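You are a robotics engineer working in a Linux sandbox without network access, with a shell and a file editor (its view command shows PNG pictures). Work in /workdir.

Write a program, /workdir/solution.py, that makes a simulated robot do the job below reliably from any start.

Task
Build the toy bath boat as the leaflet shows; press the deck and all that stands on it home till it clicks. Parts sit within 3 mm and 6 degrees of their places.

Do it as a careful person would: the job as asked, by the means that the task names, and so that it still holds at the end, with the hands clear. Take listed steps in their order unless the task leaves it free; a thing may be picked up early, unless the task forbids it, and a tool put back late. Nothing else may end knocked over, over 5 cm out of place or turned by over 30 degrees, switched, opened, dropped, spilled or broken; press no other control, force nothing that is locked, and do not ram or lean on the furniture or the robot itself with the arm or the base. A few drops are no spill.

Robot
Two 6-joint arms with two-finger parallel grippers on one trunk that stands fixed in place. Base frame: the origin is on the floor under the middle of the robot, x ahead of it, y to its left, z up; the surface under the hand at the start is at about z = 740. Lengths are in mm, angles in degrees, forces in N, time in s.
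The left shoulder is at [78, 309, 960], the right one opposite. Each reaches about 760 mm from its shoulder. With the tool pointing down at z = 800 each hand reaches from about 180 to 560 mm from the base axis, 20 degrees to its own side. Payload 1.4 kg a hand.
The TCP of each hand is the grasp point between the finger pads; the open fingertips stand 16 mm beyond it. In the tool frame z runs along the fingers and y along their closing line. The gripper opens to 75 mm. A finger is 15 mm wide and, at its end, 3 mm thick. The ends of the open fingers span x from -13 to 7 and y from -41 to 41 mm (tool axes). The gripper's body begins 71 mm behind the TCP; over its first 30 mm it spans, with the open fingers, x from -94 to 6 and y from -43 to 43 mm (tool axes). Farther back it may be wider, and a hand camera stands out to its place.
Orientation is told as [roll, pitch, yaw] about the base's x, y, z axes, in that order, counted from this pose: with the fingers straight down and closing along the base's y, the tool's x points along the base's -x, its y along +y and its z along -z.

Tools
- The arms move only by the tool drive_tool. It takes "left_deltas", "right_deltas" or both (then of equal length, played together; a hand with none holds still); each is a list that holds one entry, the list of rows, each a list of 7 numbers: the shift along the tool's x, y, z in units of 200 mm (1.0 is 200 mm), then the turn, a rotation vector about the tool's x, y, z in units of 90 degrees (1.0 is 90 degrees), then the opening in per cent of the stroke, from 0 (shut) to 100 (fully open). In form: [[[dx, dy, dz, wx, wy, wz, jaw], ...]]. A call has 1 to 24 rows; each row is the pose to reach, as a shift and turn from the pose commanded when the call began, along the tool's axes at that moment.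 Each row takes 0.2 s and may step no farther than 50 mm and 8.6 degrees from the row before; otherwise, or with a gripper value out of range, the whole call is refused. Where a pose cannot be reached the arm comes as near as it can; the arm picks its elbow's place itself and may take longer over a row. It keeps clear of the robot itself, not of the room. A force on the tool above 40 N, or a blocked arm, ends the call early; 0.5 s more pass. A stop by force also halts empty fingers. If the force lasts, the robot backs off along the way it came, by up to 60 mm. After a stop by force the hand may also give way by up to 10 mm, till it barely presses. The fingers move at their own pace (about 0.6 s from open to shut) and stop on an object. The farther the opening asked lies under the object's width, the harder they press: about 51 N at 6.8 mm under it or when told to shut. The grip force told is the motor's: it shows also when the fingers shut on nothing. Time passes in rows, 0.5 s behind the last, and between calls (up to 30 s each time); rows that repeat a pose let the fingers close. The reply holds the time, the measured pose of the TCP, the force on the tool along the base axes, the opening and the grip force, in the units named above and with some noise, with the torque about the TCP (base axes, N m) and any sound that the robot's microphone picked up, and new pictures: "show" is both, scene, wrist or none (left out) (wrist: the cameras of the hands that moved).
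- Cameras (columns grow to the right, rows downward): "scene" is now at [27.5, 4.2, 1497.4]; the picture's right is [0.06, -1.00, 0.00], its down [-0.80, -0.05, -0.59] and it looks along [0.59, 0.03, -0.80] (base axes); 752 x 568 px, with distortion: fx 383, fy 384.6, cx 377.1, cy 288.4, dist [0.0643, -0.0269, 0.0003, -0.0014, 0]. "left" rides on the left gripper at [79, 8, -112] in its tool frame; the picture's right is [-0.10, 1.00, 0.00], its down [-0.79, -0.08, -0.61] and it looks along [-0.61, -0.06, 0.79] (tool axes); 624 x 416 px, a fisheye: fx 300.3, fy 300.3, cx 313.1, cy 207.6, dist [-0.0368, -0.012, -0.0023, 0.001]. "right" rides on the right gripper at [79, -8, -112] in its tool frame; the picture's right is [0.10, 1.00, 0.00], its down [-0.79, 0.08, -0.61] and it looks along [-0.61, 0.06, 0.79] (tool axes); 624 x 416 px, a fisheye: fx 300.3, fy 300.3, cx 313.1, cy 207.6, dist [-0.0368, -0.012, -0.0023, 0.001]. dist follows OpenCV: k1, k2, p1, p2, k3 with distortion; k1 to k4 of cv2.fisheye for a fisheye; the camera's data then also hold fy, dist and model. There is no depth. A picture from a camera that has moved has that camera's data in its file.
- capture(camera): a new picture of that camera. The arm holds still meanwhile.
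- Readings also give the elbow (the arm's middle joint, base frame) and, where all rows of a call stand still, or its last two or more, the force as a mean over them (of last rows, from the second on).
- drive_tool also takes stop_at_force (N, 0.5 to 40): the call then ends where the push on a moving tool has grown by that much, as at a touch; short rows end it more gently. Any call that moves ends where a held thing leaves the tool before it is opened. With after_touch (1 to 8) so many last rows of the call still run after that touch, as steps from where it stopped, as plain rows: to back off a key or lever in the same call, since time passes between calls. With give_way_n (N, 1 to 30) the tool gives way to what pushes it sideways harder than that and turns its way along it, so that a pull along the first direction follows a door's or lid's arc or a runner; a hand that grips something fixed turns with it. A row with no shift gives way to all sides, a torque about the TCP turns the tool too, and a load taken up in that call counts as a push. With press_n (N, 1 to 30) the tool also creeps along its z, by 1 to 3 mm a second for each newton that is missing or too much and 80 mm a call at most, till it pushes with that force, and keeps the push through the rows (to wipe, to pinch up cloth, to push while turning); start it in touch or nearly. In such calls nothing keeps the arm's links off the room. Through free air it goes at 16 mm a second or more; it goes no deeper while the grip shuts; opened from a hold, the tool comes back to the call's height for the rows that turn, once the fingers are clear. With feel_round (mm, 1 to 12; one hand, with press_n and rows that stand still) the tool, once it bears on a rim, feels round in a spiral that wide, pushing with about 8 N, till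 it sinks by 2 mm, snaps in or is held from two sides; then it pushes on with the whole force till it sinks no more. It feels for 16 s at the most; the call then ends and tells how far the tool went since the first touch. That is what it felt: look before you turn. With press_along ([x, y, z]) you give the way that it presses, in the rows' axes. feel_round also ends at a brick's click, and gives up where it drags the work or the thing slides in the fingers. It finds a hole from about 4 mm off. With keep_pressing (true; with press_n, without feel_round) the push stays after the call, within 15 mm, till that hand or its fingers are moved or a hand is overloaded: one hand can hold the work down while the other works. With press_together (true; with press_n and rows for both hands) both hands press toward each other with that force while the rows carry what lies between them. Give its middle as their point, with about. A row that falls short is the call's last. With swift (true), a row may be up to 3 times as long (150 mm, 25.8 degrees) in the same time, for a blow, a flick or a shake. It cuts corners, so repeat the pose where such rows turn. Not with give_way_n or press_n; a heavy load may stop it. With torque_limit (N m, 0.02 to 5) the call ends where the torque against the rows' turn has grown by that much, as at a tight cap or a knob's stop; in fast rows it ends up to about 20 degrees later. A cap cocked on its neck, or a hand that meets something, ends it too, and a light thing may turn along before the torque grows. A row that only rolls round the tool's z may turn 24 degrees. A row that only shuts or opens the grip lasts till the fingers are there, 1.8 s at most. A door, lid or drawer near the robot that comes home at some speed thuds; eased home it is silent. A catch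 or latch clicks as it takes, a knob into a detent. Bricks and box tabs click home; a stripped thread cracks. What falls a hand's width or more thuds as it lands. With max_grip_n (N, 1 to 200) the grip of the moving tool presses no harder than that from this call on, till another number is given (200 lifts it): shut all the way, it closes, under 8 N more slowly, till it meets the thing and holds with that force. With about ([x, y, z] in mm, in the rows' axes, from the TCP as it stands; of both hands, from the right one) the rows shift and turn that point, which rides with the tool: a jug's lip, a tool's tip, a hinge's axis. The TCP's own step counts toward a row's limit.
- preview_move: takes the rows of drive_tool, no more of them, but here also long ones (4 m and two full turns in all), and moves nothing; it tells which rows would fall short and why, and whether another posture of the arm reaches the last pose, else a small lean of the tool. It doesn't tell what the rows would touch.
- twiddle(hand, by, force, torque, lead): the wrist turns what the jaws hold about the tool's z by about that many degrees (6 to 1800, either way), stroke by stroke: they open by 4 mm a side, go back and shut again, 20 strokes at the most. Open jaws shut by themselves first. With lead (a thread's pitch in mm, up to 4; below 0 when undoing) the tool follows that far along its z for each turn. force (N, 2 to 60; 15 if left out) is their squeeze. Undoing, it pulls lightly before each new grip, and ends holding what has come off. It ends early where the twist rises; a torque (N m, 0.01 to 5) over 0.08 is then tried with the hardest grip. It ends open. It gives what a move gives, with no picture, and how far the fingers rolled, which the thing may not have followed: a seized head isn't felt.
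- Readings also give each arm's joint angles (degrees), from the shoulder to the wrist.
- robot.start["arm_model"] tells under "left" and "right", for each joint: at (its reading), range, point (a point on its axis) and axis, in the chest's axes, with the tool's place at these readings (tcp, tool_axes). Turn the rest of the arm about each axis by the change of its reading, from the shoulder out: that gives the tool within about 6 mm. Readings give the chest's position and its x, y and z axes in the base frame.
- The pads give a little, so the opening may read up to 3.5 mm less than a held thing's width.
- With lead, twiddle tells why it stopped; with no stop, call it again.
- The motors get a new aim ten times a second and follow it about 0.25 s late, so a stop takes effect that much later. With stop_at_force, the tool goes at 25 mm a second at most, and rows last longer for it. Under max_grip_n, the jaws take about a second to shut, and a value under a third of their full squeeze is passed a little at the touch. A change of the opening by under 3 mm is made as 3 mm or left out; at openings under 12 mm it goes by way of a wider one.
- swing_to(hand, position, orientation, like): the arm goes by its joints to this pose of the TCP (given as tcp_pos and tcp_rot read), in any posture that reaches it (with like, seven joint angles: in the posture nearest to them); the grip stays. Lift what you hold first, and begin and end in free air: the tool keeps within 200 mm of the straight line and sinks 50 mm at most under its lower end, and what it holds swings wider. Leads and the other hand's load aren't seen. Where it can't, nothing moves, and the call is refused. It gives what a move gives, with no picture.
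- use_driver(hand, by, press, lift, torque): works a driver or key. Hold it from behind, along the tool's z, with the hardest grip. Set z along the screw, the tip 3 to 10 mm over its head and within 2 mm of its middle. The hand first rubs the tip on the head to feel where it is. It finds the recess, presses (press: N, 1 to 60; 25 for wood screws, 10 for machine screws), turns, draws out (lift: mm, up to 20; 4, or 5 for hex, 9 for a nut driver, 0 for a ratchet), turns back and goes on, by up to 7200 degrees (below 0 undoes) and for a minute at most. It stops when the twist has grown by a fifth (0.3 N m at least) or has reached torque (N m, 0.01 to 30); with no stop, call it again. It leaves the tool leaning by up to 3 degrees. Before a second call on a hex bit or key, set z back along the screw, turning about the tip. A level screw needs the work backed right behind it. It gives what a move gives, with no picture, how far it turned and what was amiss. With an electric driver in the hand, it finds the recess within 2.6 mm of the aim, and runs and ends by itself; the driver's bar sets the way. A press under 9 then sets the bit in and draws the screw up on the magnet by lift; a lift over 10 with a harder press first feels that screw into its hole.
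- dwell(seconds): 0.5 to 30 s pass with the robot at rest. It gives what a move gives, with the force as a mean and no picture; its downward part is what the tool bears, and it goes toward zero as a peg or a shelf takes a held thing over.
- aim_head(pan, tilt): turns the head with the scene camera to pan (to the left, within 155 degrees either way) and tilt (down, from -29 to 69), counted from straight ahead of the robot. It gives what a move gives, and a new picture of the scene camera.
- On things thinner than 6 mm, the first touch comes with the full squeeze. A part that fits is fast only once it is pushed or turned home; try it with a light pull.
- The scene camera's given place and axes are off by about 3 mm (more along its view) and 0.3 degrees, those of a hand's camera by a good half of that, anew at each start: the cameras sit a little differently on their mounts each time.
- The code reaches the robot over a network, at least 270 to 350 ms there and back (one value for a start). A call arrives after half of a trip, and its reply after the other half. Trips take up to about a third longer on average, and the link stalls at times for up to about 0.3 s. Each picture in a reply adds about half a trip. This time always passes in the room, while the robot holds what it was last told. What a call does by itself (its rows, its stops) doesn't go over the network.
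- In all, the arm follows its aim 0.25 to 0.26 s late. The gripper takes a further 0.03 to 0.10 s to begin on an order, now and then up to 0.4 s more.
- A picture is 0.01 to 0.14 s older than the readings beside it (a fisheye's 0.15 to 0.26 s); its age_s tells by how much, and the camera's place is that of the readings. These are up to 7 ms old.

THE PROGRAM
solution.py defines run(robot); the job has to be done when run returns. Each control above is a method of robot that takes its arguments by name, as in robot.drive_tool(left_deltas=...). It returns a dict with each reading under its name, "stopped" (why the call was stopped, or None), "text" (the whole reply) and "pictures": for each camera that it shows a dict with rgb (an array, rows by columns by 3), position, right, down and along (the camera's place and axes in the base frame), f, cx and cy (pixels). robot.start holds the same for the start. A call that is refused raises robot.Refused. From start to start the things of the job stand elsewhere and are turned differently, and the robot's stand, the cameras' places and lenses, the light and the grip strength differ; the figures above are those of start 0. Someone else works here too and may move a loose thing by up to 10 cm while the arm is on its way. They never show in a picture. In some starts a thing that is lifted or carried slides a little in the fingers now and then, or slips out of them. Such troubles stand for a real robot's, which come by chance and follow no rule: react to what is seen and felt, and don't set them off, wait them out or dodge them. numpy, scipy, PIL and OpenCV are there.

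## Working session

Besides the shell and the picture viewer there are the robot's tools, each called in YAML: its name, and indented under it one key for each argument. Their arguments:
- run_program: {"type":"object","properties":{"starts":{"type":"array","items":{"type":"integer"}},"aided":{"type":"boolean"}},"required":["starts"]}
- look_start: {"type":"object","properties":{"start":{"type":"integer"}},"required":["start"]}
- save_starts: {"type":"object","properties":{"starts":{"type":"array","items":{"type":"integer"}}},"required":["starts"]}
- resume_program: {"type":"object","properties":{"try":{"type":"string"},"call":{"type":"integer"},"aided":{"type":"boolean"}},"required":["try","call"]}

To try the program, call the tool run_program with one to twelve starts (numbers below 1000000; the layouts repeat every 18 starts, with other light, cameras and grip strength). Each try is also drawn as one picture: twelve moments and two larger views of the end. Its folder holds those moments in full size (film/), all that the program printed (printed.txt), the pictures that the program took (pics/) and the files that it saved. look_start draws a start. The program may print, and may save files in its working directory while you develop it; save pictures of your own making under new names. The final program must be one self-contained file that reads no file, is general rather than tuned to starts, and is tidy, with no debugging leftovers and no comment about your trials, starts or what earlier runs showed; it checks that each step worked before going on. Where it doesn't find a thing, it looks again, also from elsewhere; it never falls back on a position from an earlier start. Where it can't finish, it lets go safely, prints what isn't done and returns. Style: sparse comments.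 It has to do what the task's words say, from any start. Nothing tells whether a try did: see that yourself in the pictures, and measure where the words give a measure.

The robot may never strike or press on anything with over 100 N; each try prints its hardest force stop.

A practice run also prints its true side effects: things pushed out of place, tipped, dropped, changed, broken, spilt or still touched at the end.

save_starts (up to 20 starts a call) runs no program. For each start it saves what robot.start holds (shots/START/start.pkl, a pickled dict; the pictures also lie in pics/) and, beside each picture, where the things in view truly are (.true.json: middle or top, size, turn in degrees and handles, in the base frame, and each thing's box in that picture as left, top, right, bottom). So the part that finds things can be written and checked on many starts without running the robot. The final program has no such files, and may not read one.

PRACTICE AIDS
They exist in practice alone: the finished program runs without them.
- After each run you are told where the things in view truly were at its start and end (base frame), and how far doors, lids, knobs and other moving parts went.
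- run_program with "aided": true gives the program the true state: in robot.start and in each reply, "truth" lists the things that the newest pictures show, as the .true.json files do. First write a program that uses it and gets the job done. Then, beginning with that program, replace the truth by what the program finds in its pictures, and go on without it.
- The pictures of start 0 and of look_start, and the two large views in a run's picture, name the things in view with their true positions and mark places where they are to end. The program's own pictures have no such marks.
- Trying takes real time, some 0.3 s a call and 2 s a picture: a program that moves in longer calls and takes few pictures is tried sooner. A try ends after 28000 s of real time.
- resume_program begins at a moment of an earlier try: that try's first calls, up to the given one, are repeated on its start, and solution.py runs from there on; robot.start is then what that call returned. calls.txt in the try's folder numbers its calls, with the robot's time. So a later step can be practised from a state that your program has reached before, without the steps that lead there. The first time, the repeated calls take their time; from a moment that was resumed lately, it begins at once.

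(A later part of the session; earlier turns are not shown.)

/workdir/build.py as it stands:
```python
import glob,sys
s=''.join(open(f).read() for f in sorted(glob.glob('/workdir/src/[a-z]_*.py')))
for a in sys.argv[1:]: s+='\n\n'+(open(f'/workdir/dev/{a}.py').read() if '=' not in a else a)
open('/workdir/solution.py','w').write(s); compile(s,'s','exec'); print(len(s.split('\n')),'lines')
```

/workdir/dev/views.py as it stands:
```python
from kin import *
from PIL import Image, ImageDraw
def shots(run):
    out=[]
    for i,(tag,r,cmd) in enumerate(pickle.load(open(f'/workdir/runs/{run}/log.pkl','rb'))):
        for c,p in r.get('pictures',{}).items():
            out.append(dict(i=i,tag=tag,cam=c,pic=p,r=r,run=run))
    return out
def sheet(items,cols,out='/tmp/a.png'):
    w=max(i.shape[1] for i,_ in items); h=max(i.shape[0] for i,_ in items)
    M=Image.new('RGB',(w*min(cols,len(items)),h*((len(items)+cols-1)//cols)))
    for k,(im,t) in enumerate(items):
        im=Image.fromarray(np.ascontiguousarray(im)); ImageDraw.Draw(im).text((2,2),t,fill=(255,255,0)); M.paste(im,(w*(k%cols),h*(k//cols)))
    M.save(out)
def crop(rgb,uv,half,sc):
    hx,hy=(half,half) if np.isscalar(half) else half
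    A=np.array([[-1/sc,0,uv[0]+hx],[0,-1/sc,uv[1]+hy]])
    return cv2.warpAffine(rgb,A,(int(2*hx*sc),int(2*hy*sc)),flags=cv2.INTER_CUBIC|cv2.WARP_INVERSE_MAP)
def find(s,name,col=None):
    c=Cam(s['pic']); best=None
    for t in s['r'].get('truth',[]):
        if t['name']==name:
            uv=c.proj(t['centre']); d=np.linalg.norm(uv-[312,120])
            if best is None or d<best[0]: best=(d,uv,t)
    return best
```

```bash
cd /workdir; grep -c -E "SETBACK|NOLOOK" /tmp/new.txt; python build.py; diff dev/sol_060.py solution.py; cp solution.py dev/sol_061.py; python -m pyflakes solution.py 2>/dev/null | head; wc -l solution.py
```

```text
0
2206 lines
1513c1513
<     def opening(self, arm, part, place, g, extras=(12.0, 7.0)):
---
>     def opening(self, arm, part, place, g, aboard=False):
1516,1517c1516,1519
<         way = [shifted(T, UP * up) for up in (0, 10, 22, HOVER)]
<         if not arm.reaches(T, way[2]) or clearance(arm.shape(g.hold.width + 2.5), T, part.shape, place, 1.0) < 0.1:
---
>         # High over the table the hand has not settled yet, so it keeps farther from things, unless that leaves no way.
>         leeway = 0 if aboard else max(0, 8 - 2 * len(part.tried))
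>         way = [(shifted(T, UP * up), 0.9 + leeway * up / HOVER) for up in (0, 10, 22, HOVER)]
>         if not arm.reaches(T, way[2][0]) or clearance(arm.shape(g.hold.width + 2.5), T, part.shape, place, 1.0) < 0.1:
1519c1521
<         for extra in (6.0,) if grazing else extras:
---
>         for extra in (6.0,) if grazing else (8.0, 5.0) if aboard else (12.0, 7.0):
1522,1523c1524,1525
<                     and all(clearance(arm.shape(width), step, part.shape, place, 1.0) > 0.3 for step in way)
<                     and all(self.rig.room(arm, step, 2.0, width, without=self.rig.carried(part)) > 0.9 for step in way)):
---
>                     and all(clearance(arm.shape(width), step, part.shape, place, 1.0) > 0.3 for step, _ in way)
>                     and all(self.rig.room(arm, step, need + 1, width, without=self.rig.carried(part)) > need for step, need in way)):
1530c1532
<         ways = [Move(arm, g, None, self.opening(arm, part, seat, g, (8.0, 5.0)), seat, cost) for cost, arm, g in ways if np.isfinite(cost)]
---
>         ways = [Move(arm, g, None, self.opening(arm, part, seat, g, aboard=True), seat, cost) for cost, arm, g in ways if np.isfinite(cost)]
2205 solution.py
```

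run_program:
  starts: [512,513,514,515,516,517,518,519,520,521,522,523]

```text
start 512: the program ran to its end; ended at 1943 s after 1176 calls; force stops 0; side effects: none; picture: runs/061_start512/film.png
truly, at the start (base frame, mm): red boat hull middle [500.0, 33.0, 760.0], turned -84.0 degrees; steel ballast block middle [410.0, 165.0, 749.0], turned 172.0 degrees; green paddle axle middle [658.0, 335.0, 765.0], turned 50.0 degrees; orange life ring middle [435.0, 266.0, 744.0], turned -90.0 degrees; orange life ring middle [360.0, 347.0, 744.0], turned -139.0 degrees; beige boat deck middle [597.0, 132.0, 757.0], turned -91.0 degrees; black bollard middle [560.0, 398.0, 748.0], turned -120.0 degrees; black bollard middle [477.0, 324.0, 748.0], turned -108.0 degrees; white cabin middle [376.0, 13.0, 758.0], turned 159.0 degrees; blue wheelhouse middle [444.0, -163.0, 753.0], turned 89.0 degrees; red roof middle [419.0, -93.0, 749.0], turned -16.0 degrees; green beacon middle [660.0, 55.0, 749.0], turned -35.0 degrees; white mast middle [657.0, -84.0, 795.0], turned -123.0 degrees; blue pennant middle [288.0, -213.0, 744.0], turned 6.0 degrees; yellow smokestack middle [471.0, -263.0, 749.0], turned 126.0 degrees; yellow smokestack middle [493.0, -349.0, 749.0], turned 148.0 degrees
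truly, at the end (base frame, mm): red boat hull middle [334.0, -4.0, 760.0], turned -179.0 degrees; green paddle axle middle [348.0, -4.0, 769.0], turned 1.0 degrees; orange life ring middle [413.0, -4.0, 800.0], turned -55.0 degrees; beige boat deck middle [334.0, -4.0, 790.0], turned -180.0 degrees; black bollard middle [292.0, 12.0, 794.0], turned 132.0 degrees; black bollard middle [292.0, -20.0, 794.0], turned -13.0 degrees; white cabin middle [351.0, -4.0, 804.0], turned -179.0 degrees; blue wheelhouse middle [327.0, -4.0, 830.0], turned -180.0 degrees; red roof middle [327.0, -4.0, 850.0], turned 0.0 degrees; green beacon middle [327.0, -4.0, 860.0], turned 122.0 degrees; white mast middle [262.0, -5.0, 831.0], turned 2.0 degrees; blue pennant middle [276.0, -4.0, 877.0], turned -179.0 degrees; yellow smokestack middle [379.0, -4.0, 834.0], turned -53.0 degrees; yellow smokestack middle [355.0, -4.0, 834.0], turned -172.0 degrees
Setback: the cabin is not where it was
The boat is built.

start 513: the program ran to its end; ended at 1930 s after 1194 calls; force stops 0; side effects: none; picture: runs/061_start513/film.png
truly, at the start (base frame, mm): red boat hull middle [622.0, 48.0, 760.0], turned 83.0 degrees; steel ballast block middle [542.0, 261.0, 749.0], turned -41.0 degrees; green paddle axle middle [438.0, 240.0, 765.0], turned -123.0 degrees; orange life ring middle [483.0, 378.0, 744.0], turned -89.0 degrees; orange life ring middle [242.0, 147.0, 744.0], turned 144.0 degrees; beige boat deck middle [508.0, 30.0, 757.0], turned -81.0 degrees; black bollard middle [351.0, 145.0, 748.0], turned -78.0 degrees; black bollard middle [255.0, 292.0, 748.0], turned -147.0 degrees; white cabin middle [257.0, -1.0, 758.0], turned 157.0 degrees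; blue wheelhouse middle [378.0, 42.0, 753.0], turned 47.0 degrees; red roof middle [237.0, -107.0, 749.0], turned -107.0 degrees; white mast middle [506.0, -168.0, 795.0], turned -73.0 degrees; blue pennant middle [418.0, -303.0, 744.0], turned 58.0 degrees; yellow smokestack middle [348.0, -65.0, 749.0], turned 160.0 degrees; yellow smokestack middle [406.0, -11.0, 749.0], turned 11.0 degrees; peg board middle [518.0, -206.0, 750.0], turned -73.0 degrees
truly, at the end (base frame, mm): red boat hull middle [335.0, 4.0, 760.0], turned 180.0 degrees; green paddle axle middle [350.0, 3.0, 769.0], turned 180.0 degrees; orange life ring middle [414.0, 4.0, 800.0], turned 35.0 degrees; beige boat deck middle [335.0, 4.0, 790.0], turned 180.0 degrees; black bollard middle [293.0, -11.0, 794.0], turned 38.0 degrees; black bollard middle [294.0, 21.0, 794.0], turned 163.0 degrees; white cabin middle [352.0, 4.0, 804.0], turned 179.0 degrees; blue wheelhouse middle [328.0, 5.0, 830.0], turned 179.0 degrees; red roof middle [328.0, 5.0, 850.0], turned 180.0 degrees; green beacon middle [328.0, 5.0, 860.0], turned -126.0 degrees; white mast middle [263.0, 5.0, 831.0], turned 172.0 degrees; blue pennant middle [277.0, 5.0, 877.0], turned 180.0 degrees; yellow smokestack middle [380.0, 4.0, 834.0], turned 167.0 degrees; yellow smokestack middle [356.0, 4.0, 834.0], turned 175.0 degrees
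The boat is built.

start 514: the program ran to its end; ended at 1744 s after 1068 calls; force stops 0; side effects: none; picture: runs/061_start514/film.png
truly, at the start (base frame, mm): red boat hull middle [299.0, -169.0, 760.0], turned 133.0 degrees; steel ballast block middle [289.0, 103.0, 749.0], turned 87.0 degrees; green paddle axle middle [627.0, 194.0, 765.0], turned 102.0 degrees; orange life ring middle [448.0, 169.0, 744.0], turned 176.0 degrees; orange life ring middle [481.0, 75.0, 744.0], turned 150.0 degrees; beige boat deck middle [560.0, -74.0, 757.0], turned -31.0 degrees; black bollard middle [564.0, 65.0, 748.0], turned 135.0 degrees; black bollard middle [328.0, 174.0, 748.0], turned -80.0 degrees; white cabin middle [264.0, -480.0, 758.0], turned 162.0 degrees; blue wheelhouse middle [514.0, -219.0, 753.0], turned -176.0 degrees; red roof middle [334.0, -405.0, 749.0], turned 124.0 degrees; green beacon middle [368.0, -293.0, 749.0], turned -82.0 degrees; white mast middle [417.0, -367.0, 795.0], turned -58.0 degrees; blue pennant middle [555.0, -298.0, 744.0], turned -7.0 degrees; yellow smokestack middle [494.0, -280.0, 749.0], turned -94.0 degrees; yellow smokestack middle [443.0, -239.0, 749.0], turned 54.0 degrees
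truly, at the end (base frame, mm): red boat hull middle [331.0, -4.0, 760.0], turned 180.0 degrees; green paddle axle middle [346.0, -3.0, 769.0], turned 180.0 degrees; orange life ring middle [410.0, -4.0, 800.0], turned -32.0 degrees; orange life ring middle [411.0, -5.0, 791.0], turned 125.0 degrees; beige boat deck middle [331.0, -4.0, 790.0], turned 180.0 degrees; black bollard middle [290.0, 12.0, 794.0], turned -127.0 degrees; black bollard middle [290.0, -20.0, 794.0], turned -11.0 degrees; white cabin middle [349.0, -4.0, 804.0], turned 179.0 degrees; blue wheelhouse middle [325.0, -4.0, 830.0], turned 179.0 degrees; red roof middle [325.0, -4.0, 850.0], turned 180.0 degrees; green beacon middle [325.0, -4.0, 860.0], turned -75.0 degrees; white mast middle [260.0, -4.0, 831.0], turned 1.0 degrees; blue pennant middle [274.0, -3.0, 877.0], turned -180.0 degrees; yellow smokestack middle [353.0, -4.0, 834.0], turned -174.0 degrees; yellow smokestack middle [377.0, -5.0, 834.0], turned -174.0 degrees; peg board middle [437.0, -401.0, 750.0], turned -57.0 degrees
Setback: the right arm stopped: stopped in row 5 (right hand): the held thing left the tool; the commanded pose is now the measured one
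Setback: the roof is not where it was
The boat is built.

start 515: the program ran to its end; ended at 1808 s after 1169 calls; force stops 0; side effects: none; picture: runs/061_start515/film.png
truly, at the start (base frame, mm): red boat hull middle [463.0, 33.0, 760.0], turned -93.0 degrees; steel ballast block middle [360.0, 85.0, 749.0], turned 120.0 degrees; green paddle axle middle [673.0, 21.0, 765.0], turned -130.0 degrees; orange life ring middle [334.0, 306.0, 744.0], turned 9.0 degrees; orange life ring middle [556.0, 299.0, 744.0], turned 119.0 degrees; beige boat deck middle [554.0, 82.0, 757.0], turned -86.0 degrees; black bollard middle [411.0, 237.0, 748.0], turned -168.0 degrees; black bollard middle [310.0, 93.0, 748.0], turned 116.0 degrees; white cabin middle [309.0, -63.0, 758.0], turned -46.0 degrees; blue wheelhouse middle [465.0, 217.0, 753.0], turned 149.0 degrees; red roof middle [410.0, -138.0, 749.0], turned 161.0 degrees; green beacon middle [367.0, -316.0, 749.0], turned -77.0 degrees; white mast middle [604.0, -132.0, 795.0], turned -70.0 degrees; blue pennant middle [509.0, -227.0, 744.0], turned 30.0 degrees; yellow smokestack middle [335.0, -266.0, 749.0], turned 109.0 degrees; yellow smokestack middle [466.0, -148.0, 749.0], turned 112.0 degrees
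truly, at the end (base frame, mm): red boat hull middle [331.0, 4.0, 760.0], turned -179.0 degrees; green paddle axle middle [346.0, 4.0, 769.0], turned -179.0 degrees; orange life ring middle [411.0, 5.0, 800.0], turned -90.0 degrees; beige boat deck middle [331.0, 4.0, 790.0], turned -179.0 degrees; black bollard middle [290.0, 19.0, 794.0], turned -68.0 degrees; black bollard middle [290.0, -13.0, 794.0], turned -114.0 degrees; white cabin middle [349.0, 4.0, 804.0], turned -179.0 degrees; blue wheelhouse middle [325.0, 4.0, 830.0], turned -180.0 degrees; red roof middle [325.0, 4.0, 850.0], turned -180.0 degrees; green beacon middle [325.0, 4.0, 860.0], turned -8.0 degrees; white mast middle [260.0, 3.0, 831.0], turned -102.0 degrees; blue pennant middle [274.0, 3.0, 877.0], turned -179.0 degrees; yellow smokestack middle [353.0, 4.0, 834.0], turned -173.0 degrees; yellow smokestack middle [377.0, 4.0, 834.0], turned 128.0 degrees
The boat is built.

start 516: the program ran to its end; ended at 1984 s after 1269 calls; force stops 0; side effects: none; picture: runs/061_start516/film.png
truly, at the start (base frame, mm): red boat hull middle [406.0, 270.0, 760.0], turned 40.0 degrees; steel ballast block middle [478.0, 575.0, 749.0], turned -33.0 degrees; green paddle axle middle [632.0, 677.0, 765.0], turned 149.0 degrees; orange life ring middle [613.0, 423.0, 744.0], turned 101.0 degrees; orange life ring middle [623.0, 486.0, 744.0], turned 107.0 degrees; beige boat deck middle [603.0, 274.0, 757.0], turned 85.0 degrees; black bollard middle [415.0, 463.0, 748.0], turned 17.0 degrees; black bollard middle [487.0, 409.0, 748.0], turned 124.0 degrees; white cabin middle [708.0, 213.0, 758.0], turned -95.0 degrees; blue wheelhouse middle [535.0, -159.0, 753.0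], turned 33.0 degrees; red roof middle [505.0, 19.0, 749.0], turned -14.0 degrees; green beacon middle [524.0, 85.0, 749.0], turned 100.0 degrees; white mast middle [678.0, 56.0, 795.0], turned -99.0 degrees; blue pennant middle [476.0, -157.0, 744.0], turned 117.0 degrees; yellow smokestack middle [564.0, 121.0, 749.0], turned -4.0 degrees; yellow smokestack middle [328.0, 106.0, 749.0], turned -144.0 degrees
truly, at the end (base frame, mm): red boat hull middle [333.0, -6.0, 760.0], turned 178.0 degrees; green paddle axle middle [347.0, -6.0, 769.0], turned -2.0 degrees; orange life ring middle [412.0, -10.0, 800.0], turned 170.0 degrees; beige boat deck middle [333.0, -6.0, 790.0], turned 178.0 degrees; black bollard middle [292.0, 12.0, 794.0], turned 84.0 degrees; black bollard middle [290.0, -20.0, 794.0], turned 12.0 degrees; white cabin middle [350.0, -7.0, 804.0], turned 178.0 degrees; blue wheelhouse middle [326.0, -6.0, 830.0], turned 177.0 degrees; red roof middle [326.0, -6.0, 850.0], turned -3.0 degrees; green beacon middle [326.0, -6.0, 860.0], turned -134.0 degrees; white mast middle [261.0, -3.0, 831.0], turned -48.0 degrees; blue pennant middle [275.0, -4.0, 877.0], turned 177.0 degrees; yellow smokestack middle [354.0, -7.0, 834.0], turned 170.0 degrees; yellow smokestack middle [378.0, -8.0, 834.0], turned -164.0 degrees
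The boat is built.

start 517: the program ran to its end; ended at 1715 s after 1086 calls; force stops 0; side effects: none; picture: runs/061_start517/film.png
truly, at the start (base frame, mm): red boat hull middle [425.0, -68.0, 760.0], turned -90.0 degrees; steel ballast block middle [416.0, 95.0, 749.0], turned 146.0 degrees; green paddle axle middle [505.0, 184.0, 765.0], turned -85.0 degrees; orange life ring middle [392.0, 255.0, 744.0], turned 131.0 degrees; orange life ring middle [293.0, -77.0, 744.0], turned 90.0 degrees; beige boat deck middle [500.0, -53.0, 757.0], turned -90.0 degrees; black bollard middle [341.0, 402.0, 748.0], turned -159.0 degrees; black bollard middle [318.0, 58.0, 748.0], turned 10.0 degrees; white cabin middle [278.0, -171.0, 758.0], turned -98.0 degrees; blue wheelhouse middle [383.0, -210.0, 753.0], turned 12.0 degrees; red roof middle [590.0, -452.0, 749.0], turned -86.0 degrees; green beacon middle [215.0, -129.0, 749.0], turned 130.0 degrees; white mast middle [498.0, -296.0, 795.0], turned -77.0 degrees; blue pennant middle [616.0, -80.0, 744.0], turned -51.0 degrees; yellow smokestack middle [586.0, 67.0, 749.0], turned -49.0 degrees; yellow smokestack middle [399.0, -317.0, 749.0], turned -147.0 degrees
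truly, at the end (base frame, mm): red boat hull middle [329.0, -7.0, 760.0], turned 179.0 degrees; green paddle axle middle [344.0, -8.0, 769.0], turned 179.0 degrees; orange life ring middle [409.0, -8.0, 800.0], turned -86.0 degrees; beige boat deck middle [329.0, -7.0, 790.0], turned 179.0 degrees; black bollard middle [288.0, 9.0, 794.0], turned -121.0 degrees; black bollard middle [287.0, -23.0, 794.0], turned 105.0 degrees; white cabin middle [347.0, -7.0, 804.0], turned 179.0 degrees; blue wheelhouse middle [323.0, -7.0, 830.0], turned 179.0 degrees; red roof middle [323.0, -7.0, 850.0], turned -1.0 degrees; green beacon middle [323.0, -7.0, 860.0], turned 77.0 degrees; white mast middle [258.0, -6.0, 831.0], turned 15.0 degrees; blue pennant middle [271.0, -6.0, 877.0], turned 180.0 degrees; yellow smokestack middle [375.0, -8.0, 834.0], turned 176.0 degrees; yellow smokestack middle [351.0, -7.0, 834.0], turned 124.0 degrees; peg board middle [504.0, -335.0, 750.0], turned -75.0 degrees
The boat is built.

start 518: the program ran to its end; ended at 1829 s after 1153 calls; force stops 0; side effects: none; picture: runs/061_start518/film.png
truly, at the start (base frame, mm): red boat hull middle [360.0, 239.0, 760.0], turned -157.0 degrees; steel ballast block middle [630.0, 216.0, 749.0], turned 119.0 degrees; green paddle axle middle [601.0, 491.0, 765.0], turned 132.0 degrees; orange life ring middle [482.0, 450.0, 744.0], turned 22.0 degrees; orange life ring middle [404.0, 394.0, 744.0], turned 32.0 degrees; beige boat deck middle [529.0, 194.0, 757.0], turned 97.0 degrees; black bollard middle [632.0, 357.0, 748.0], turned 163.0 degrees; black bollard middle [586.0, 414.0, 748.0], turned -137.0 degrees; white cabin middle [356.0, -97.0, 758.0],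 turned 123.0 degrees; blue wheelhouse middle [501.0, -253.0, 753.0], turned -155.0 degrees; red roof middle [447.0, -165.0, 749.0], turned -62.0 degrees; green beacon middle [401.0, 22.0, 749.0], turned 136.0 degrees; white mast middle [528.0, -51.0, 795.0], turned -91.0 degrees; blue pennant middle [625.0, 31.0, 744.0], turned 134.0 degrees; yellow smokestack middle [657.0, -182.0, 749.0], turned -93.0 degrees; yellow smokestack middle [303.0, -175.0, 749.0], turned -173.0 degrees
truly, at the end (base frame, mm): red boat hull middle [329.0, -9.0, 760.0], turned 178.0 degrees; green paddle axle middle [344.0, -8.0, 769.0], turned -2.0 degrees; orange life ring middle [409.0, -12.0, 800.0], turned 140.0 degrees; beige boat deck middle [329.0, -9.0, 790.0], turned 178.0 degrees; black bollard middle [287.0, -23.0, 794.0], turned -56.0 degrees; black bollard middle [288.0, 9.0, 794.0], turned -39.0 degrees; white cabin middle [347.0, -10.0, 804.0], turned 177.0 degrees; blue wheelhouse middle [323.0, -9.0, 830.0], turned 177.0 degrees; red roof middle [323.0, -9.0, 850.0], turned -3.0 degrees; green beacon middle [323.0, -9.0, 860.0], turned -103.0 degrees; white mast middle [258.0, -6.0, 831.0], turned 126.0 degrees; blue pennant middle [272.0, -7.0, 877.0], turned 177.0 degrees; yellow smokestack middle [351.0, -10.0, 834.0], turned 67.0 degrees; yellow smokestack middle [375.0, -11.0, 834.0], turned -177.0 degrees
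Setback: the ballast is not where it was
The boat is built.

start 519: the program ran to its end; ended at 2374 s after 1306 calls; force stops 0; side effects: none; picture: runs/061_start519/film.png
truly, at the start (base frame, mm): red boat hull middle [469.0, 124.0, 760.0], turned 93.0 degrees; steel ballast block middle [716.0, 209.0, 749.0], turned 105.0 degrees; green paddle axle middle [680.0, 477.0, 765.0], turned 81.0 degrees; orange life ring middle [571.0, 238.0, 744.0], turned 25.0 degrees; orange life ring middle [284.0, 322.0, 744.0], turned -19.0 degrees; beige boat deck middle [612.0, 17.0, 757.0], turned 98.0 degrees; black bollard middle [547.0, 368.0, 748.0], turned 135.0 degrees; black bollard middle [542.0, 287.0, 748.0], turned -159.0 degrees; white cabin middle [526.0, -333.0, 758.0], turned -129.0 degrees; blue wheelhouse middle [697.0, -19.0, 753.0], turned 40.0 degrees; red roof middle [767.0, -115.0, 749.0], turned 68.0 degrees; green beacon middle [404.0, -25.0, 749.0], turned 35.0 degrees; white mast middle [593.0, -160.0, 795.0], turned -93.0 degrees; blue pennant middle [332.0, -236.0, 744.0], turned -65.0 degrees; yellow smokestack middle [671.0, -256.0, 749.0], turned -78.0 degrees; yellow smokestack middle [347.0, 31.0, 749.0], turned -167.0 degrees
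truly, at the end (base frame, mm): red boat hull middle [327.0, 10.0, 760.0], turned -178.0 degrees; green paddle axle middle [342.0, 10.0, 769.0], turned 2.0 degrees; orange life ring middle [406.0, 12.0, 800.0], turned -23.0 degrees; beige boat deck middle [327.0, 10.0, 790.0], turned -178.0 degrees; black bollard middle [285.0, 25.0, 794.0], turned 26.0 degrees; black bollard middle [286.0, -7.0, 794.0], turned -64.0 degrees; white cabin middle [344.0, 10.0, 804.0], turned -179.0 degrees; blue wheelhouse middle [320.0, 10.0, 830.0], turned 1.0 degrees; red roof middle [320.0, 10.0, 850.0], turned -179.0 degrees; green beacon middle [320.0, 10.0, 860.0], turned 112.0 degrees; white mast middle [255.0, 8.0, 831.0], turned -78.0 degrees; blue pennant middle [269.0, 8.0, 877.0], turned -178.0 degrees; yellow smokestack middle [348.0, 10.0, 834.0], turned 108.0 degrees; yellow smokestack middle [372.0, 11.0, 834.0], turned -70.0 degrees
Setback: the stack is not where it was
The boat is built.

start 520: the program ran to its end; ended at 2402 s after 1292 calls; force stops 0; side effects: none; picture: runs/061_start520/film.png
truly, at the start (base frame, mm): red boat hull middle [325.0, -160.0, 760.0], turned -173.0 degrees; steel ballast block middle [575.0, 248.0, 749.0], turned 6.0 degrees; green paddle axle middle [404.0, 377.0, 765.0], turned 19.0 degrees; orange life ring middle [290.0, 177.0, 744.0], turned -161.0 degrees; orange life ring middle [405.0, 257.0, 744.0], turned 144.0 degrees; beige boat deck middle [483.0, 34.0, 757.0], turned -157.0 degrees; black bollard middle [303.0, 282.0, 748.0], turned 63.0 degrees; black bollard middle [346.0, 186.0, 748.0], turned 95.0 degrees; white cabin middle [303.0, 42.0, 758.0], turned -108.0 degrees; blue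 wheelhouse middle [631.0, -240.0, 753.0], turned -80.0 degrees; red roof middle [608.0, -103.0, 749.0], turned -98.0 degrees; green beacon middle [500.0, -91.0, 749.0], turned 76.0 degrees; white mast middle [550.0, -190.0, 795.0], turned -90.0 degrees; blue pennant middle [440.0, -296.0, 744.0], turned 56.0 degrees; yellow smokestack middle [211.0, -264.0, 749.0], turned -40.0 degrees; yellow smokestack middle [297.0, -69.0, 749.0], turned -136.0 degrees
truly, at the end (base frame, mm): red boat hull middle [329.0, -8.0, 760.0], turned 177.0 degrees; green paddle axle middle [344.0, -7.0, 769.0], turned 178.0 degrees; orange life ring middle [408.0, -12.0, 791.0], turned -97.0 degrees; orange life ring middle [408.0, -12.0, 800.0], turned -81.0 degrees; beige boat deck middle [329.0, -8.0, 790.0], turned 177.0 degrees; black bollard middle [288.0, 11.0, 794.0], turned 66.0 degrees; black bollard middle [287.0, -21.0, 794.0], turned 177.0 degrees; white cabin middle [346.0, -9.0, 804.0], turned 177.0 degrees; blue wheelhouse middle [631.0, -240.0, 753.0], turned -80.0 degrees; red roof middle [608.0, -103.0, 749.0], turned -98.0 degrees; green beacon middle [500.0, -91.0, 749.0], turned 76.0 degrees; white mast middle [550.0, -190.0, 795.0], turned -90.0 degrees; blue pennant middle [440.0, -296.0, 744.0], turned 56.0 degrees; yellow smokestack middle [272.0, -7.0, 806.0], turned -84.0 degrees; yellow smokestack middle [374.0, -10.0, 834.0], turned -171.0 degrees
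Setback: the stack is not where it was
Setback: the stack is not where it seemed
Setback: the stack is not where it seemed
Setback: the stack is not where it seemed
Setback: the stack is not where it seemed
Setback: the stack is not where it seemed
Setback: the stack is not where it seemed
Setback: the stack is not where it seemed
Setback: the stack is not where it seemed
Setback: the stack is not where it seemed
Not home: fore stack, wheelhouse, roof, beacon, mast, pennant

start 521: the program ran to its end; ended at 1800 s after 1197 calls; force stops 0; side effects: none; picture: runs/061_start521/film.png
truly, at the start (base frame, mm): red boat hull middle [392.0, 263.0, 760.0], turned 36.0 degrees; steel ballast block middle [234.0, 662.0, 749.0], turned 60.0 degrees; green paddle axle middle [269.0, 506.0, 765.0], turned 161.0 degrees; orange life ring middle [641.0, 387.0, 744.0], turned 15.0 degrees; orange life ring middle [351.0, 612.0, 744.0], turned 144.0 degrees; beige boat deck middle [542.0, 290.0, 757.0], turned -93.0 degrees; black bollard middle [632.0, 432.0, 748.0], turned -166.0 degrees; black bollard middle [496.0, 544.0, 748.0], turned 27.0 degrees; white cabin middle [270.0, -125.0, 758.0], turned 164.0 degrees; blue wheelhouse middle [436.0, 15.0, 753.0], turned 66.0 degrees; red roof middle [371.0, 132.0, 749.0], turned -52.0 degrees; green beacon middle [681.0, -76.0, 749.0], turned -95.0 degrees; white mast middle [623.0, 90.0, 795.0], turned -112.0 degrees; blue pennant middle [607.0, 272.0, 744.0], turned 91.0 degrees; yellow smokestack middle [489.0, -107.0, 749.0], turned -85.0 degrees; yellow smokestack middle [252.0, 8.0, 749.0], turned -178.0 degrees
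truly, at the end (base frame, mm): red boat hull middle [321.0, 7.0, 760.0], turned -179.0 degrees; green paddle axle middle [336.0, 5.0, 769.0], turned 1.0 degrees; orange life ring middle [401.0, 8.0, 800.0], turned -132.0 degrees; beige boat deck middle [321.0, 7.0, 790.0], turned -179.0 degrees; black bollard middle [280.0, -10.0, 794.0], turned -40.0 degrees; black bollard middle [280.0, 22.0, 794.0], turned 100.0 degrees; white cabin middle [339.0, 7.0, 804.0], turned -179.0 degrees; blue wheelhouse middle [315.0, 7.0, 830.0], turned -179.0 degrees; red roof middle [315.0, 7.0, 850.0], turned 1.0 degrees; green beacon middle [315.0, 7.0, 860.0], turned 38.0 degrees; white mast middle [250.0, 5.0, 831.0], turned -73.0 degrees; blue pennant middle [264.0, 6.0, 877.0], turned -179.0 degrees; yellow smokestack middle [367.0, 7.0, 834.0], turned -81.0 degrees; yellow smokestack middle [343.0, 7.0, 834.0], turned -162.0 degrees
The boat is built.

start 522: the program ran to its end; ended at 1873 s after 1153 calls; force stops 0; side effects: none; picture: runs/061_start522/film.png
truly, at the start (base frame, mm): red boat hull middle [695.0, -118.0, 760.0], turned -90.0 degrees; steel ballast block middle [665.0, 218.0, 749.0], turned 8.0 degrees; green paddle axle middle [433.0, 284.0, 765.0], turned -171.0 degrees; orange life ring middle [523.0, 191.0, 744.0], turned 127.0 degrees; orange life ring middle [510.0, 319.0, 744.0], turned 38.0 degrees; beige boat deck middle [407.0, 94.0, 757.0], turned -5.0 degrees; black bollard middle [393.0, 183.0, 748.0], turned 130.0 degrees; black bollard middle [462.0, 194.0, 748.0], turned 57.0 degrees; white cabin middle [578.0, -5.0, 758.0], turned -112.0 degrees; blue wheelhouse middle [379.0, -94.0, 753.0], turned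 20.0 degrees; red roof middle [459.0, -115.0, 749.0], turned -25.0 degrees; green beacon middle [479.0, -236.0, 749.0], turned -42.0 degrees; white mast middle [587.0, -119.0, 795.0], turned -118.0 degrees; blue pennant middle [725.0, -271.0, 744.0], turned -158.0 degrees; yellow smokestack middle [369.0, -301.0, 749.0], turned 113.0 degrees; yellow smokestack middle [569.0, -411.0, 749.0], turned 60.0 degrees
truly, at the end (base frame, mm): red boat hull middle [333.0, -3.0, 760.0], turned 178.0 degrees; green paddle axle middle [347.0, -4.0, 769.0], turned 178.0 degrees; orange life ring middle [412.0, -5.0, 800.0], turned 170.0 degrees; beige boat deck middle [333.0, -3.0, 790.0], turned 178.0 degrees; black bollard middle [291.0, -18.0, 794.0], turned -116.0 degrees; black bollard middle [292.0, 14.0, 794.0], turned 156.0 degrees; white cabin middle [350.0, -4.0, 804.0], turned 178.0 degrees; blue wheelhouse middle [326.0, -3.0, 830.0], turned 178.0 degrees; red roof middle [326.0, -3.0, 850.0], turned -2.0 degrees; green beacon middle [326.0, -3.0, 860.0], turned 42.0 degrees; white mast middle [261.0, -1.0, 831.0], turned -108.0 degrees; blue pennant middle [275.0, -1.0, 877.0], turned 178.0 degrees; yellow smokestack middle [378.0, -4.0, 834.0], turned -177.0 degrees; yellow smokestack middle [354.0, -4.0, 834.0], turned -175.0 degrees
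Setback: the ballast is not where it was
The boat is built.

start 523: the program ran to its end; ended at 1922 s after 1191 calls; force stops 0; side effects: none; picture: runs/061_start523/film.png
truly, at the start (base frame, mm): red boat hull middle [486.0, -91.0, 760.0], turned 161.0 degrees; steel ballast block middle [687.0, 366.0, 749.0], turned 53.0 degrees; green paddle axle middle [660.0, 251.0, 765.0], turned 125.0 degrees; orange life ring middle [469.0, 201.0, 744.0], turned -143.0 degrees; orange life ring middle [629.0, -4.0, 744.0], turned 171.0 degrees; beige boat deck middle [716.0, 26.0, 757.0], turned 103.0 degrees; black bollard middle [461.0, 269.0, 748.0], turned 23.0 degrees; black bollard middle [570.0, 92.0, 748.0], turned -86.0 degrees; white cabin middle [699.0, -150.0, 758.0], turned 160.0 degrees; blue wheelhouse middle [416.0, -308.0, 753.0], turned -113.0 degrees; red roof middle [485.0, -331.0, 749.0], turned -110.0 degrees; green beacon middle [429.0, -391.0, 749.0], turned 4.0 degrees; white mast middle [634.0, -293.0, 795.0], turned -71.0 degrees; blue pennant middle [367.0, -397.0, 744.0], turned 69.0 degrees; yellow smokestack middle [547.0, 37.0, 749.0], turned -41.0 degrees; yellow smokestack middle [552.0, -356.0, 749.0], turned 71.0 degrees
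truly, at the end (base frame, mm): red boat hull middle [334.0, -7.0, 760.0], turned 177.0 degrees; green paddle axle middle [348.0, -7.0, 769.0], turned -2.0 degrees; orange life ring middle [413.0, -10.0, 791.0], turned 10.0 degrees; orange life ring middle [413.0, -10.0, 800.0], turned -112.0 degrees; beige boat deck middle [334.0, -7.0, 790.0], turned 177.0 degrees; black bollard middle [293.0, 11.0, 794.0], turned 120.0 degrees; black bollard middle [292.0, -21.0, 794.0], turned -66.0 degrees; white cabin middle [351.0, -8.0, 804.0], turned 177.0 degrees; blue wheelhouse middle [327.0, -6.0, 830.0], turned 177.0 degrees; red roof middle [327.0, -6.0, 850.0], turned 177.0 degrees; green beacon middle [327.0, -6.0, 860.0], turned 107.0 degrees; white mast middle [262.0, -3.0, 831.0], turned -54.0 degrees; blue pennant middle [276.0, -4.0, 877.0], turned 177.0 degrees; yellow smokestack middle [379.0, -9.0, 834.0], turned -157.0 degrees; yellow smokestack middle [355.0, -8.0, 834.0], turned 169.0 degrees
The boat is built.
```

View /workdir/runs/061_start520/film.png

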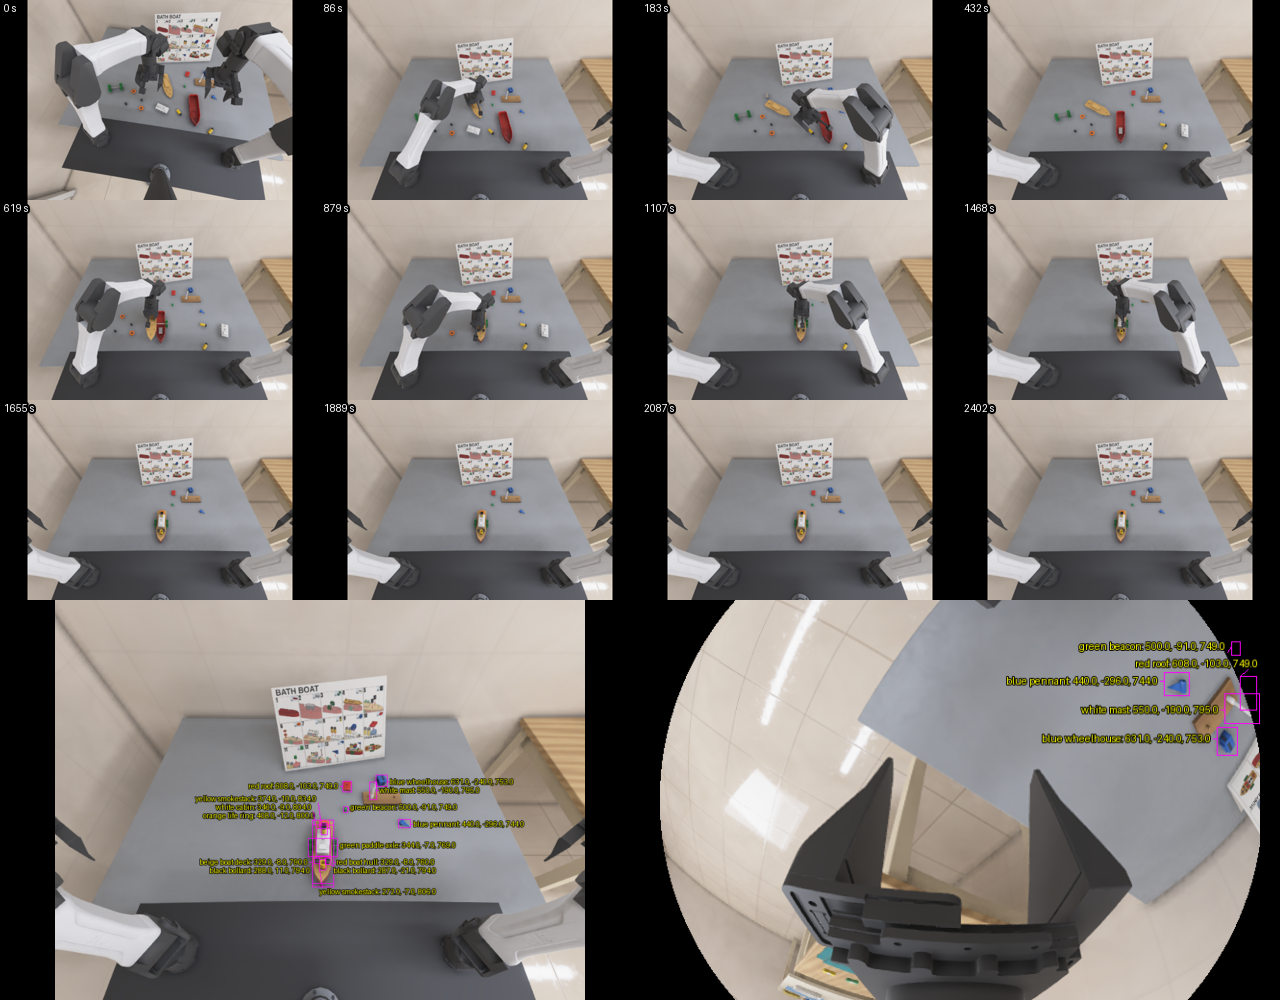

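```bash
cd /workdir; ls runs/061_start520; cat runs/061_start520/printed.txt; cat dev/calls.py; cat dev/pics.py; wc -l runs/061_start520/calls.txt; ls runs/061_start520/pics | wc -l
```

```text
calls.txt
film
film.png
pics
printed.txt
solution.py
Setback: the stack is not where it was
Setback: the stack is not where it seemed
Setback: the stack is not where it seemed
Setback: the stack is not where it seemed
Setback: the stack is not where it seemed
Setback: the stack is not where it seemed
Setback: the stack is not where it seemed
Setback: the stack is not where it seemed
Setback: the stack is not where it seemed
Setback: the stack is not where it seemed
Not home: fore stack, wheelhouse, roof, beacon, mast, pennant
import sys,glob
run,a,b=sys.argv[1],int(sys.argv[2]),int(sys.argv[3])
d=glob.glob(f'/workdir/runs/{run}*')[0]
pics=sorted({(int(f.split('/')[-1].split('_')[0]),f.split('_')[-1][:-4]) for f in glob.glob(d+'/pics/*.png')})
pics=[p for p in pics if p[0]>0]
k=0;last=0;out=[]
for line in open(d+'/calls.txt'):
    w=line.split()
    if len(w)<4 or not w[0].isdigit(): continue
    n,t,name=int(w[0]),float(w[1]),w[3]
    tag=''
    if name in('capture','aim_head'):
        tag=f'[{pics[k][0]} {pics[k][1]}]';k+=1
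    if a<=n<=b: out.append(f'{n}:{tag or name[:5]}{t-last:.1f}')
    last=t
print(' '.join(out))
import sys,glob,json,cv2,numpy as np
from views import sheet
def pic(run,n):
    f=glob.glob(f'/workdir/runs/{run}*/pics/{int(n):03d}_*.png')[0]; d=json.load(open(f[:-3]+'json')); d['rgb']=cv2.imread(f)[:,:,::-1].copy(); d['name']=f.split('/')[-1][:-4]; return d
if __name__=='__main__':
    it=[(p['rgb'][::-1,::-1] if 'scene' not in p['name'] else p['rgb'][76:492,64:688],p['name']) for p in (pic(sys.argv[1],n) for n in sys.argv[2:])]
    sheet(it,3)
1292 runs/061_start520/calls.txt
590
```

```bash
cd /workdir/dev; python calls.py 061_start520 660 1000; sed -n 1,3p ../runs/061_start520/calls.txt
```

```text
660:drive1.1 661:[713 left]0.3 662:drive1.8 663:drive1.2 664:drive1.0 665:drive1.1 666:drive1.0 667:drive1.0 668:drive1.2 669:drive1.1 670:drive1.1 671:drive1.0 672:drive1.1 673:drive1.1 674:drive1.1 675:drive1.1 676:drive1.1 677:drive1.1 678:drive1.1 679:drive1.2 680:drive1.1 681:drive1.4 682:drive1.7 683:drive2.1 684:drive1.7 685:drive1.8 686:[739 left]0.4 687:drive6.4 688:drive1.7 689:[742 scene]0.3 690:drive4.1 691:[744 right]0.3 692:drive3.0 693:[746 right]0.3 694:drive1.7 695:drive1.1 696:drive1.1 697:[750 right]0.4 698:drive1.9 699:drive1.1 700:drive1.1 701:drive1.6 702:drive1.6 703:[756 right]0.3 704:drive2.2 705:drive5.7 706:drive1.0 707:[760 right]0.4 708:drive1.7 709:drive1.7 710:drive1.0 711:drive1.1 712:[765 right]0.3 713:drive1.8 714:drive1.2 715:drive1.1 716:drive1.1 717:drive1.2 718:drive1.1 719:drive1.1 720:drive1.1 721:drive1.0 722:drive1.1 723:drive1.1 724:drive1.1 725:drive1.4 726:drive1.9 727:drive1.9 728:drive1.9 729:drive1.8 730:drive3.8 731:drive1.5 732:drive1.9 733:[787 right]0.4 734:drive6.5 735:drive2.1 736:[790 scene]0.4 737:drive5.5 738:[792 right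]0.4 739:drive7.3 740:drive1.7 741:[795 right]0.4 742:drive1.5 743:drive1.1 744:[798 right]0.3 745:drive1.8 746:drive1.1 747:drive1.1 748:drive1.1 749:drive1.1 750:drive1.7 751:drive1.5 752:[806 right]0.3 753:drive2.2 754:drive5.9 755:drive2.1 756:[810 right]0.4 757:drive2.6 758:drive1.0 759:drive1.1 760:drive1.3 761:drive1.0 762:drive1.0 763:drive1.3 764:drive1.1 765:drive1.6 766:drive1.9 767:[821 right]0.5 768:drive5.1 769:[823 right]0.4 770:drive4.0 771:[826 right]0.3 772:drive2.0 773:drive1.0 774:[829 right]0.3 775:drive2.2 776:drive1.0 777:drive1.0 778:drive1.7 779:drive1.5 780:[835 right]0.3 781:drive2.3 782:drive4.9 783:drive1.0 784:[839 right]0.4 785:drive2.0 786:drive1.3 787:[842 right]0.4 788:drive1.8 789:drive1.1 790:drive1.1 791:drive1.2 792:drive1.0 793:drive1.1 794:drive1.1 795:drive1.0 796:drive1.0 797:drive1.1 798:drive1.0 799:drive1.2 800:drive1.0 801:drive1.0 802:drive1.1 803:drive1.1 804:drive1.0 805:drive1.1 806:drive1.5 807:drive1.9 808:drive1.8 809:drive1.8 810:drive1.8 811:drive4.2 812:drive1.6 813:drive1.9 814:[869 right]0.4 815:drive6.4 816:drive2.1 817:[873 scene]0.3 818:drive5.7 819:[875 right]0.4 820:drive6.4 821:[877 right]0.3 822:drive1.7 823:[879 right]0.4 824:drive1.7 825:drive1.1 826:drive1.0 827:drive1.1 828:drive1.0 829:drive1.1 830:drive1.0 831:drive1.1 832:drive1.1 833:drive1.6 834:drive1.5 835:[891 right]0.3 836:drive2.1 837:drive5.7 838:drive1.6 839:[895 right]0.5 840:drive2.1 841:drive1.1 842:drive1.1 843:drive1.1 844:drive1.0 845:drive1.1 846:drive1.0 847:drive1.1 848:drive1.1 849:drive1.6 850:drive1.9 851:[907 right]0.4 852:drive4.4 853:[909 right]0.4 854:drive5.4 855:[911 right]0.3 856:drive1.7 857:drive1.1 858:[915 right]0.3 859:drive1.8 860:drive1.0 861:drive1.1 862:drive1.0 863:drive1.1 864:drive1.1 865:drive1.0 866:drive1.7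 867:drive1.4 868:[925 right]0.4 869:drive2.3 870:drive4.7 871:[928 right]0.5 872:drive2.6 873:drive1.1 874:drive1.2 875:drive1.1 876:drive1.0 877:drive1.0 878:drive1.1 879:drive1.1 880:drive1.2 881:drive1.7 882:drive2.0 883:[940 right]0.4 884:drive5.3 885:[942 right]0.4 886:drive3.9 887:[944 right]0.2 888:drive2.0 889:drive1.0 890:[947 right]0.3 891:drive2.1 892:drive1.2 893:drive1.1 894:drive1.0 895:drive1.7 896:drive1.4 897:[954 right]0.4 898:drive2.3 899:drive5.8 900:drive1.3 901:drive1.0 902:[959 right]0.3 903:drive1.8 904:drive1.5 905:drive1.1 906:[964 right]0.4 907:drive1.7 908:drive1.0 909:drive1.1 910:drive1.1 911:drive1.0 912:drive1.2 913:drive1.1 914:drive1.0 915:drive1.1 916:drive1.1 917:drive1.0 918:drive1.1 919:drive1.1 920:drive1.1 921:drive1.1 922:drive1.0 923:drive1.2 924:drive1.0 925:drive1.1 926:drive1.5 927:drive1.9 928:drive1.8 929:drive1.9 930:drive1.8 931:drive1.7 932:drive4.4 933:drive1.6 934:drive1.1 935:drive1.1 936:drive1.1 937:drive1.0 938:drive1.8 939:drive1.1 940:drive1.1 941:drive1.0 942:drive1.1 943:drive1.1 944:drive1.4 945:drive1.9 946:drive1.9 947:drive1.9 948:drive1.8 949:drive1.6 950:drive4.1 951:drive1.6 952:drive1.1 953:drive1.3 954:drive1.6 955:drive1.1 956:drive1.0 957:drive1.1 958:drive1.6 959:drive2.0 960:drive2.2 961:drive1.6 962:drive1.6 963:drive1.7 964:drive4.1 965:drive2.4 966:[1025 right]0.4 967:drive1.9 968:[1027 right]0.4 969:drive1.8 970:drive1.7 971:drive1.0 972:drive1.2 973:[1032 right]0.3 974:drive2.1 975:drive1.7 976:drive6.0 977:drive1.8 978:[1037 scene]0.4 979:drive5.1 980:[1039 left]0.4 981:drive3.2 982:[1041 left]0.3 983:drive6.2 984:drive5.7 985:[1044 right]0.3 986:drive4.1 987:[1046 right]0.4 988:drive3.2 989:[1048 right]0.4 990:drive4.2 991:[1050 right]0.3 992:drive6.3 993:[1052 right]0.4 994:drive6.7 995:drive3.1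 996:drive5.7 997:drive2.0 998:[1057 left]0.4 999:drive2.6 1000:drive5.7
1 0.2 s capture
2 0.8 s capture
3 2.5 s aim_head
```

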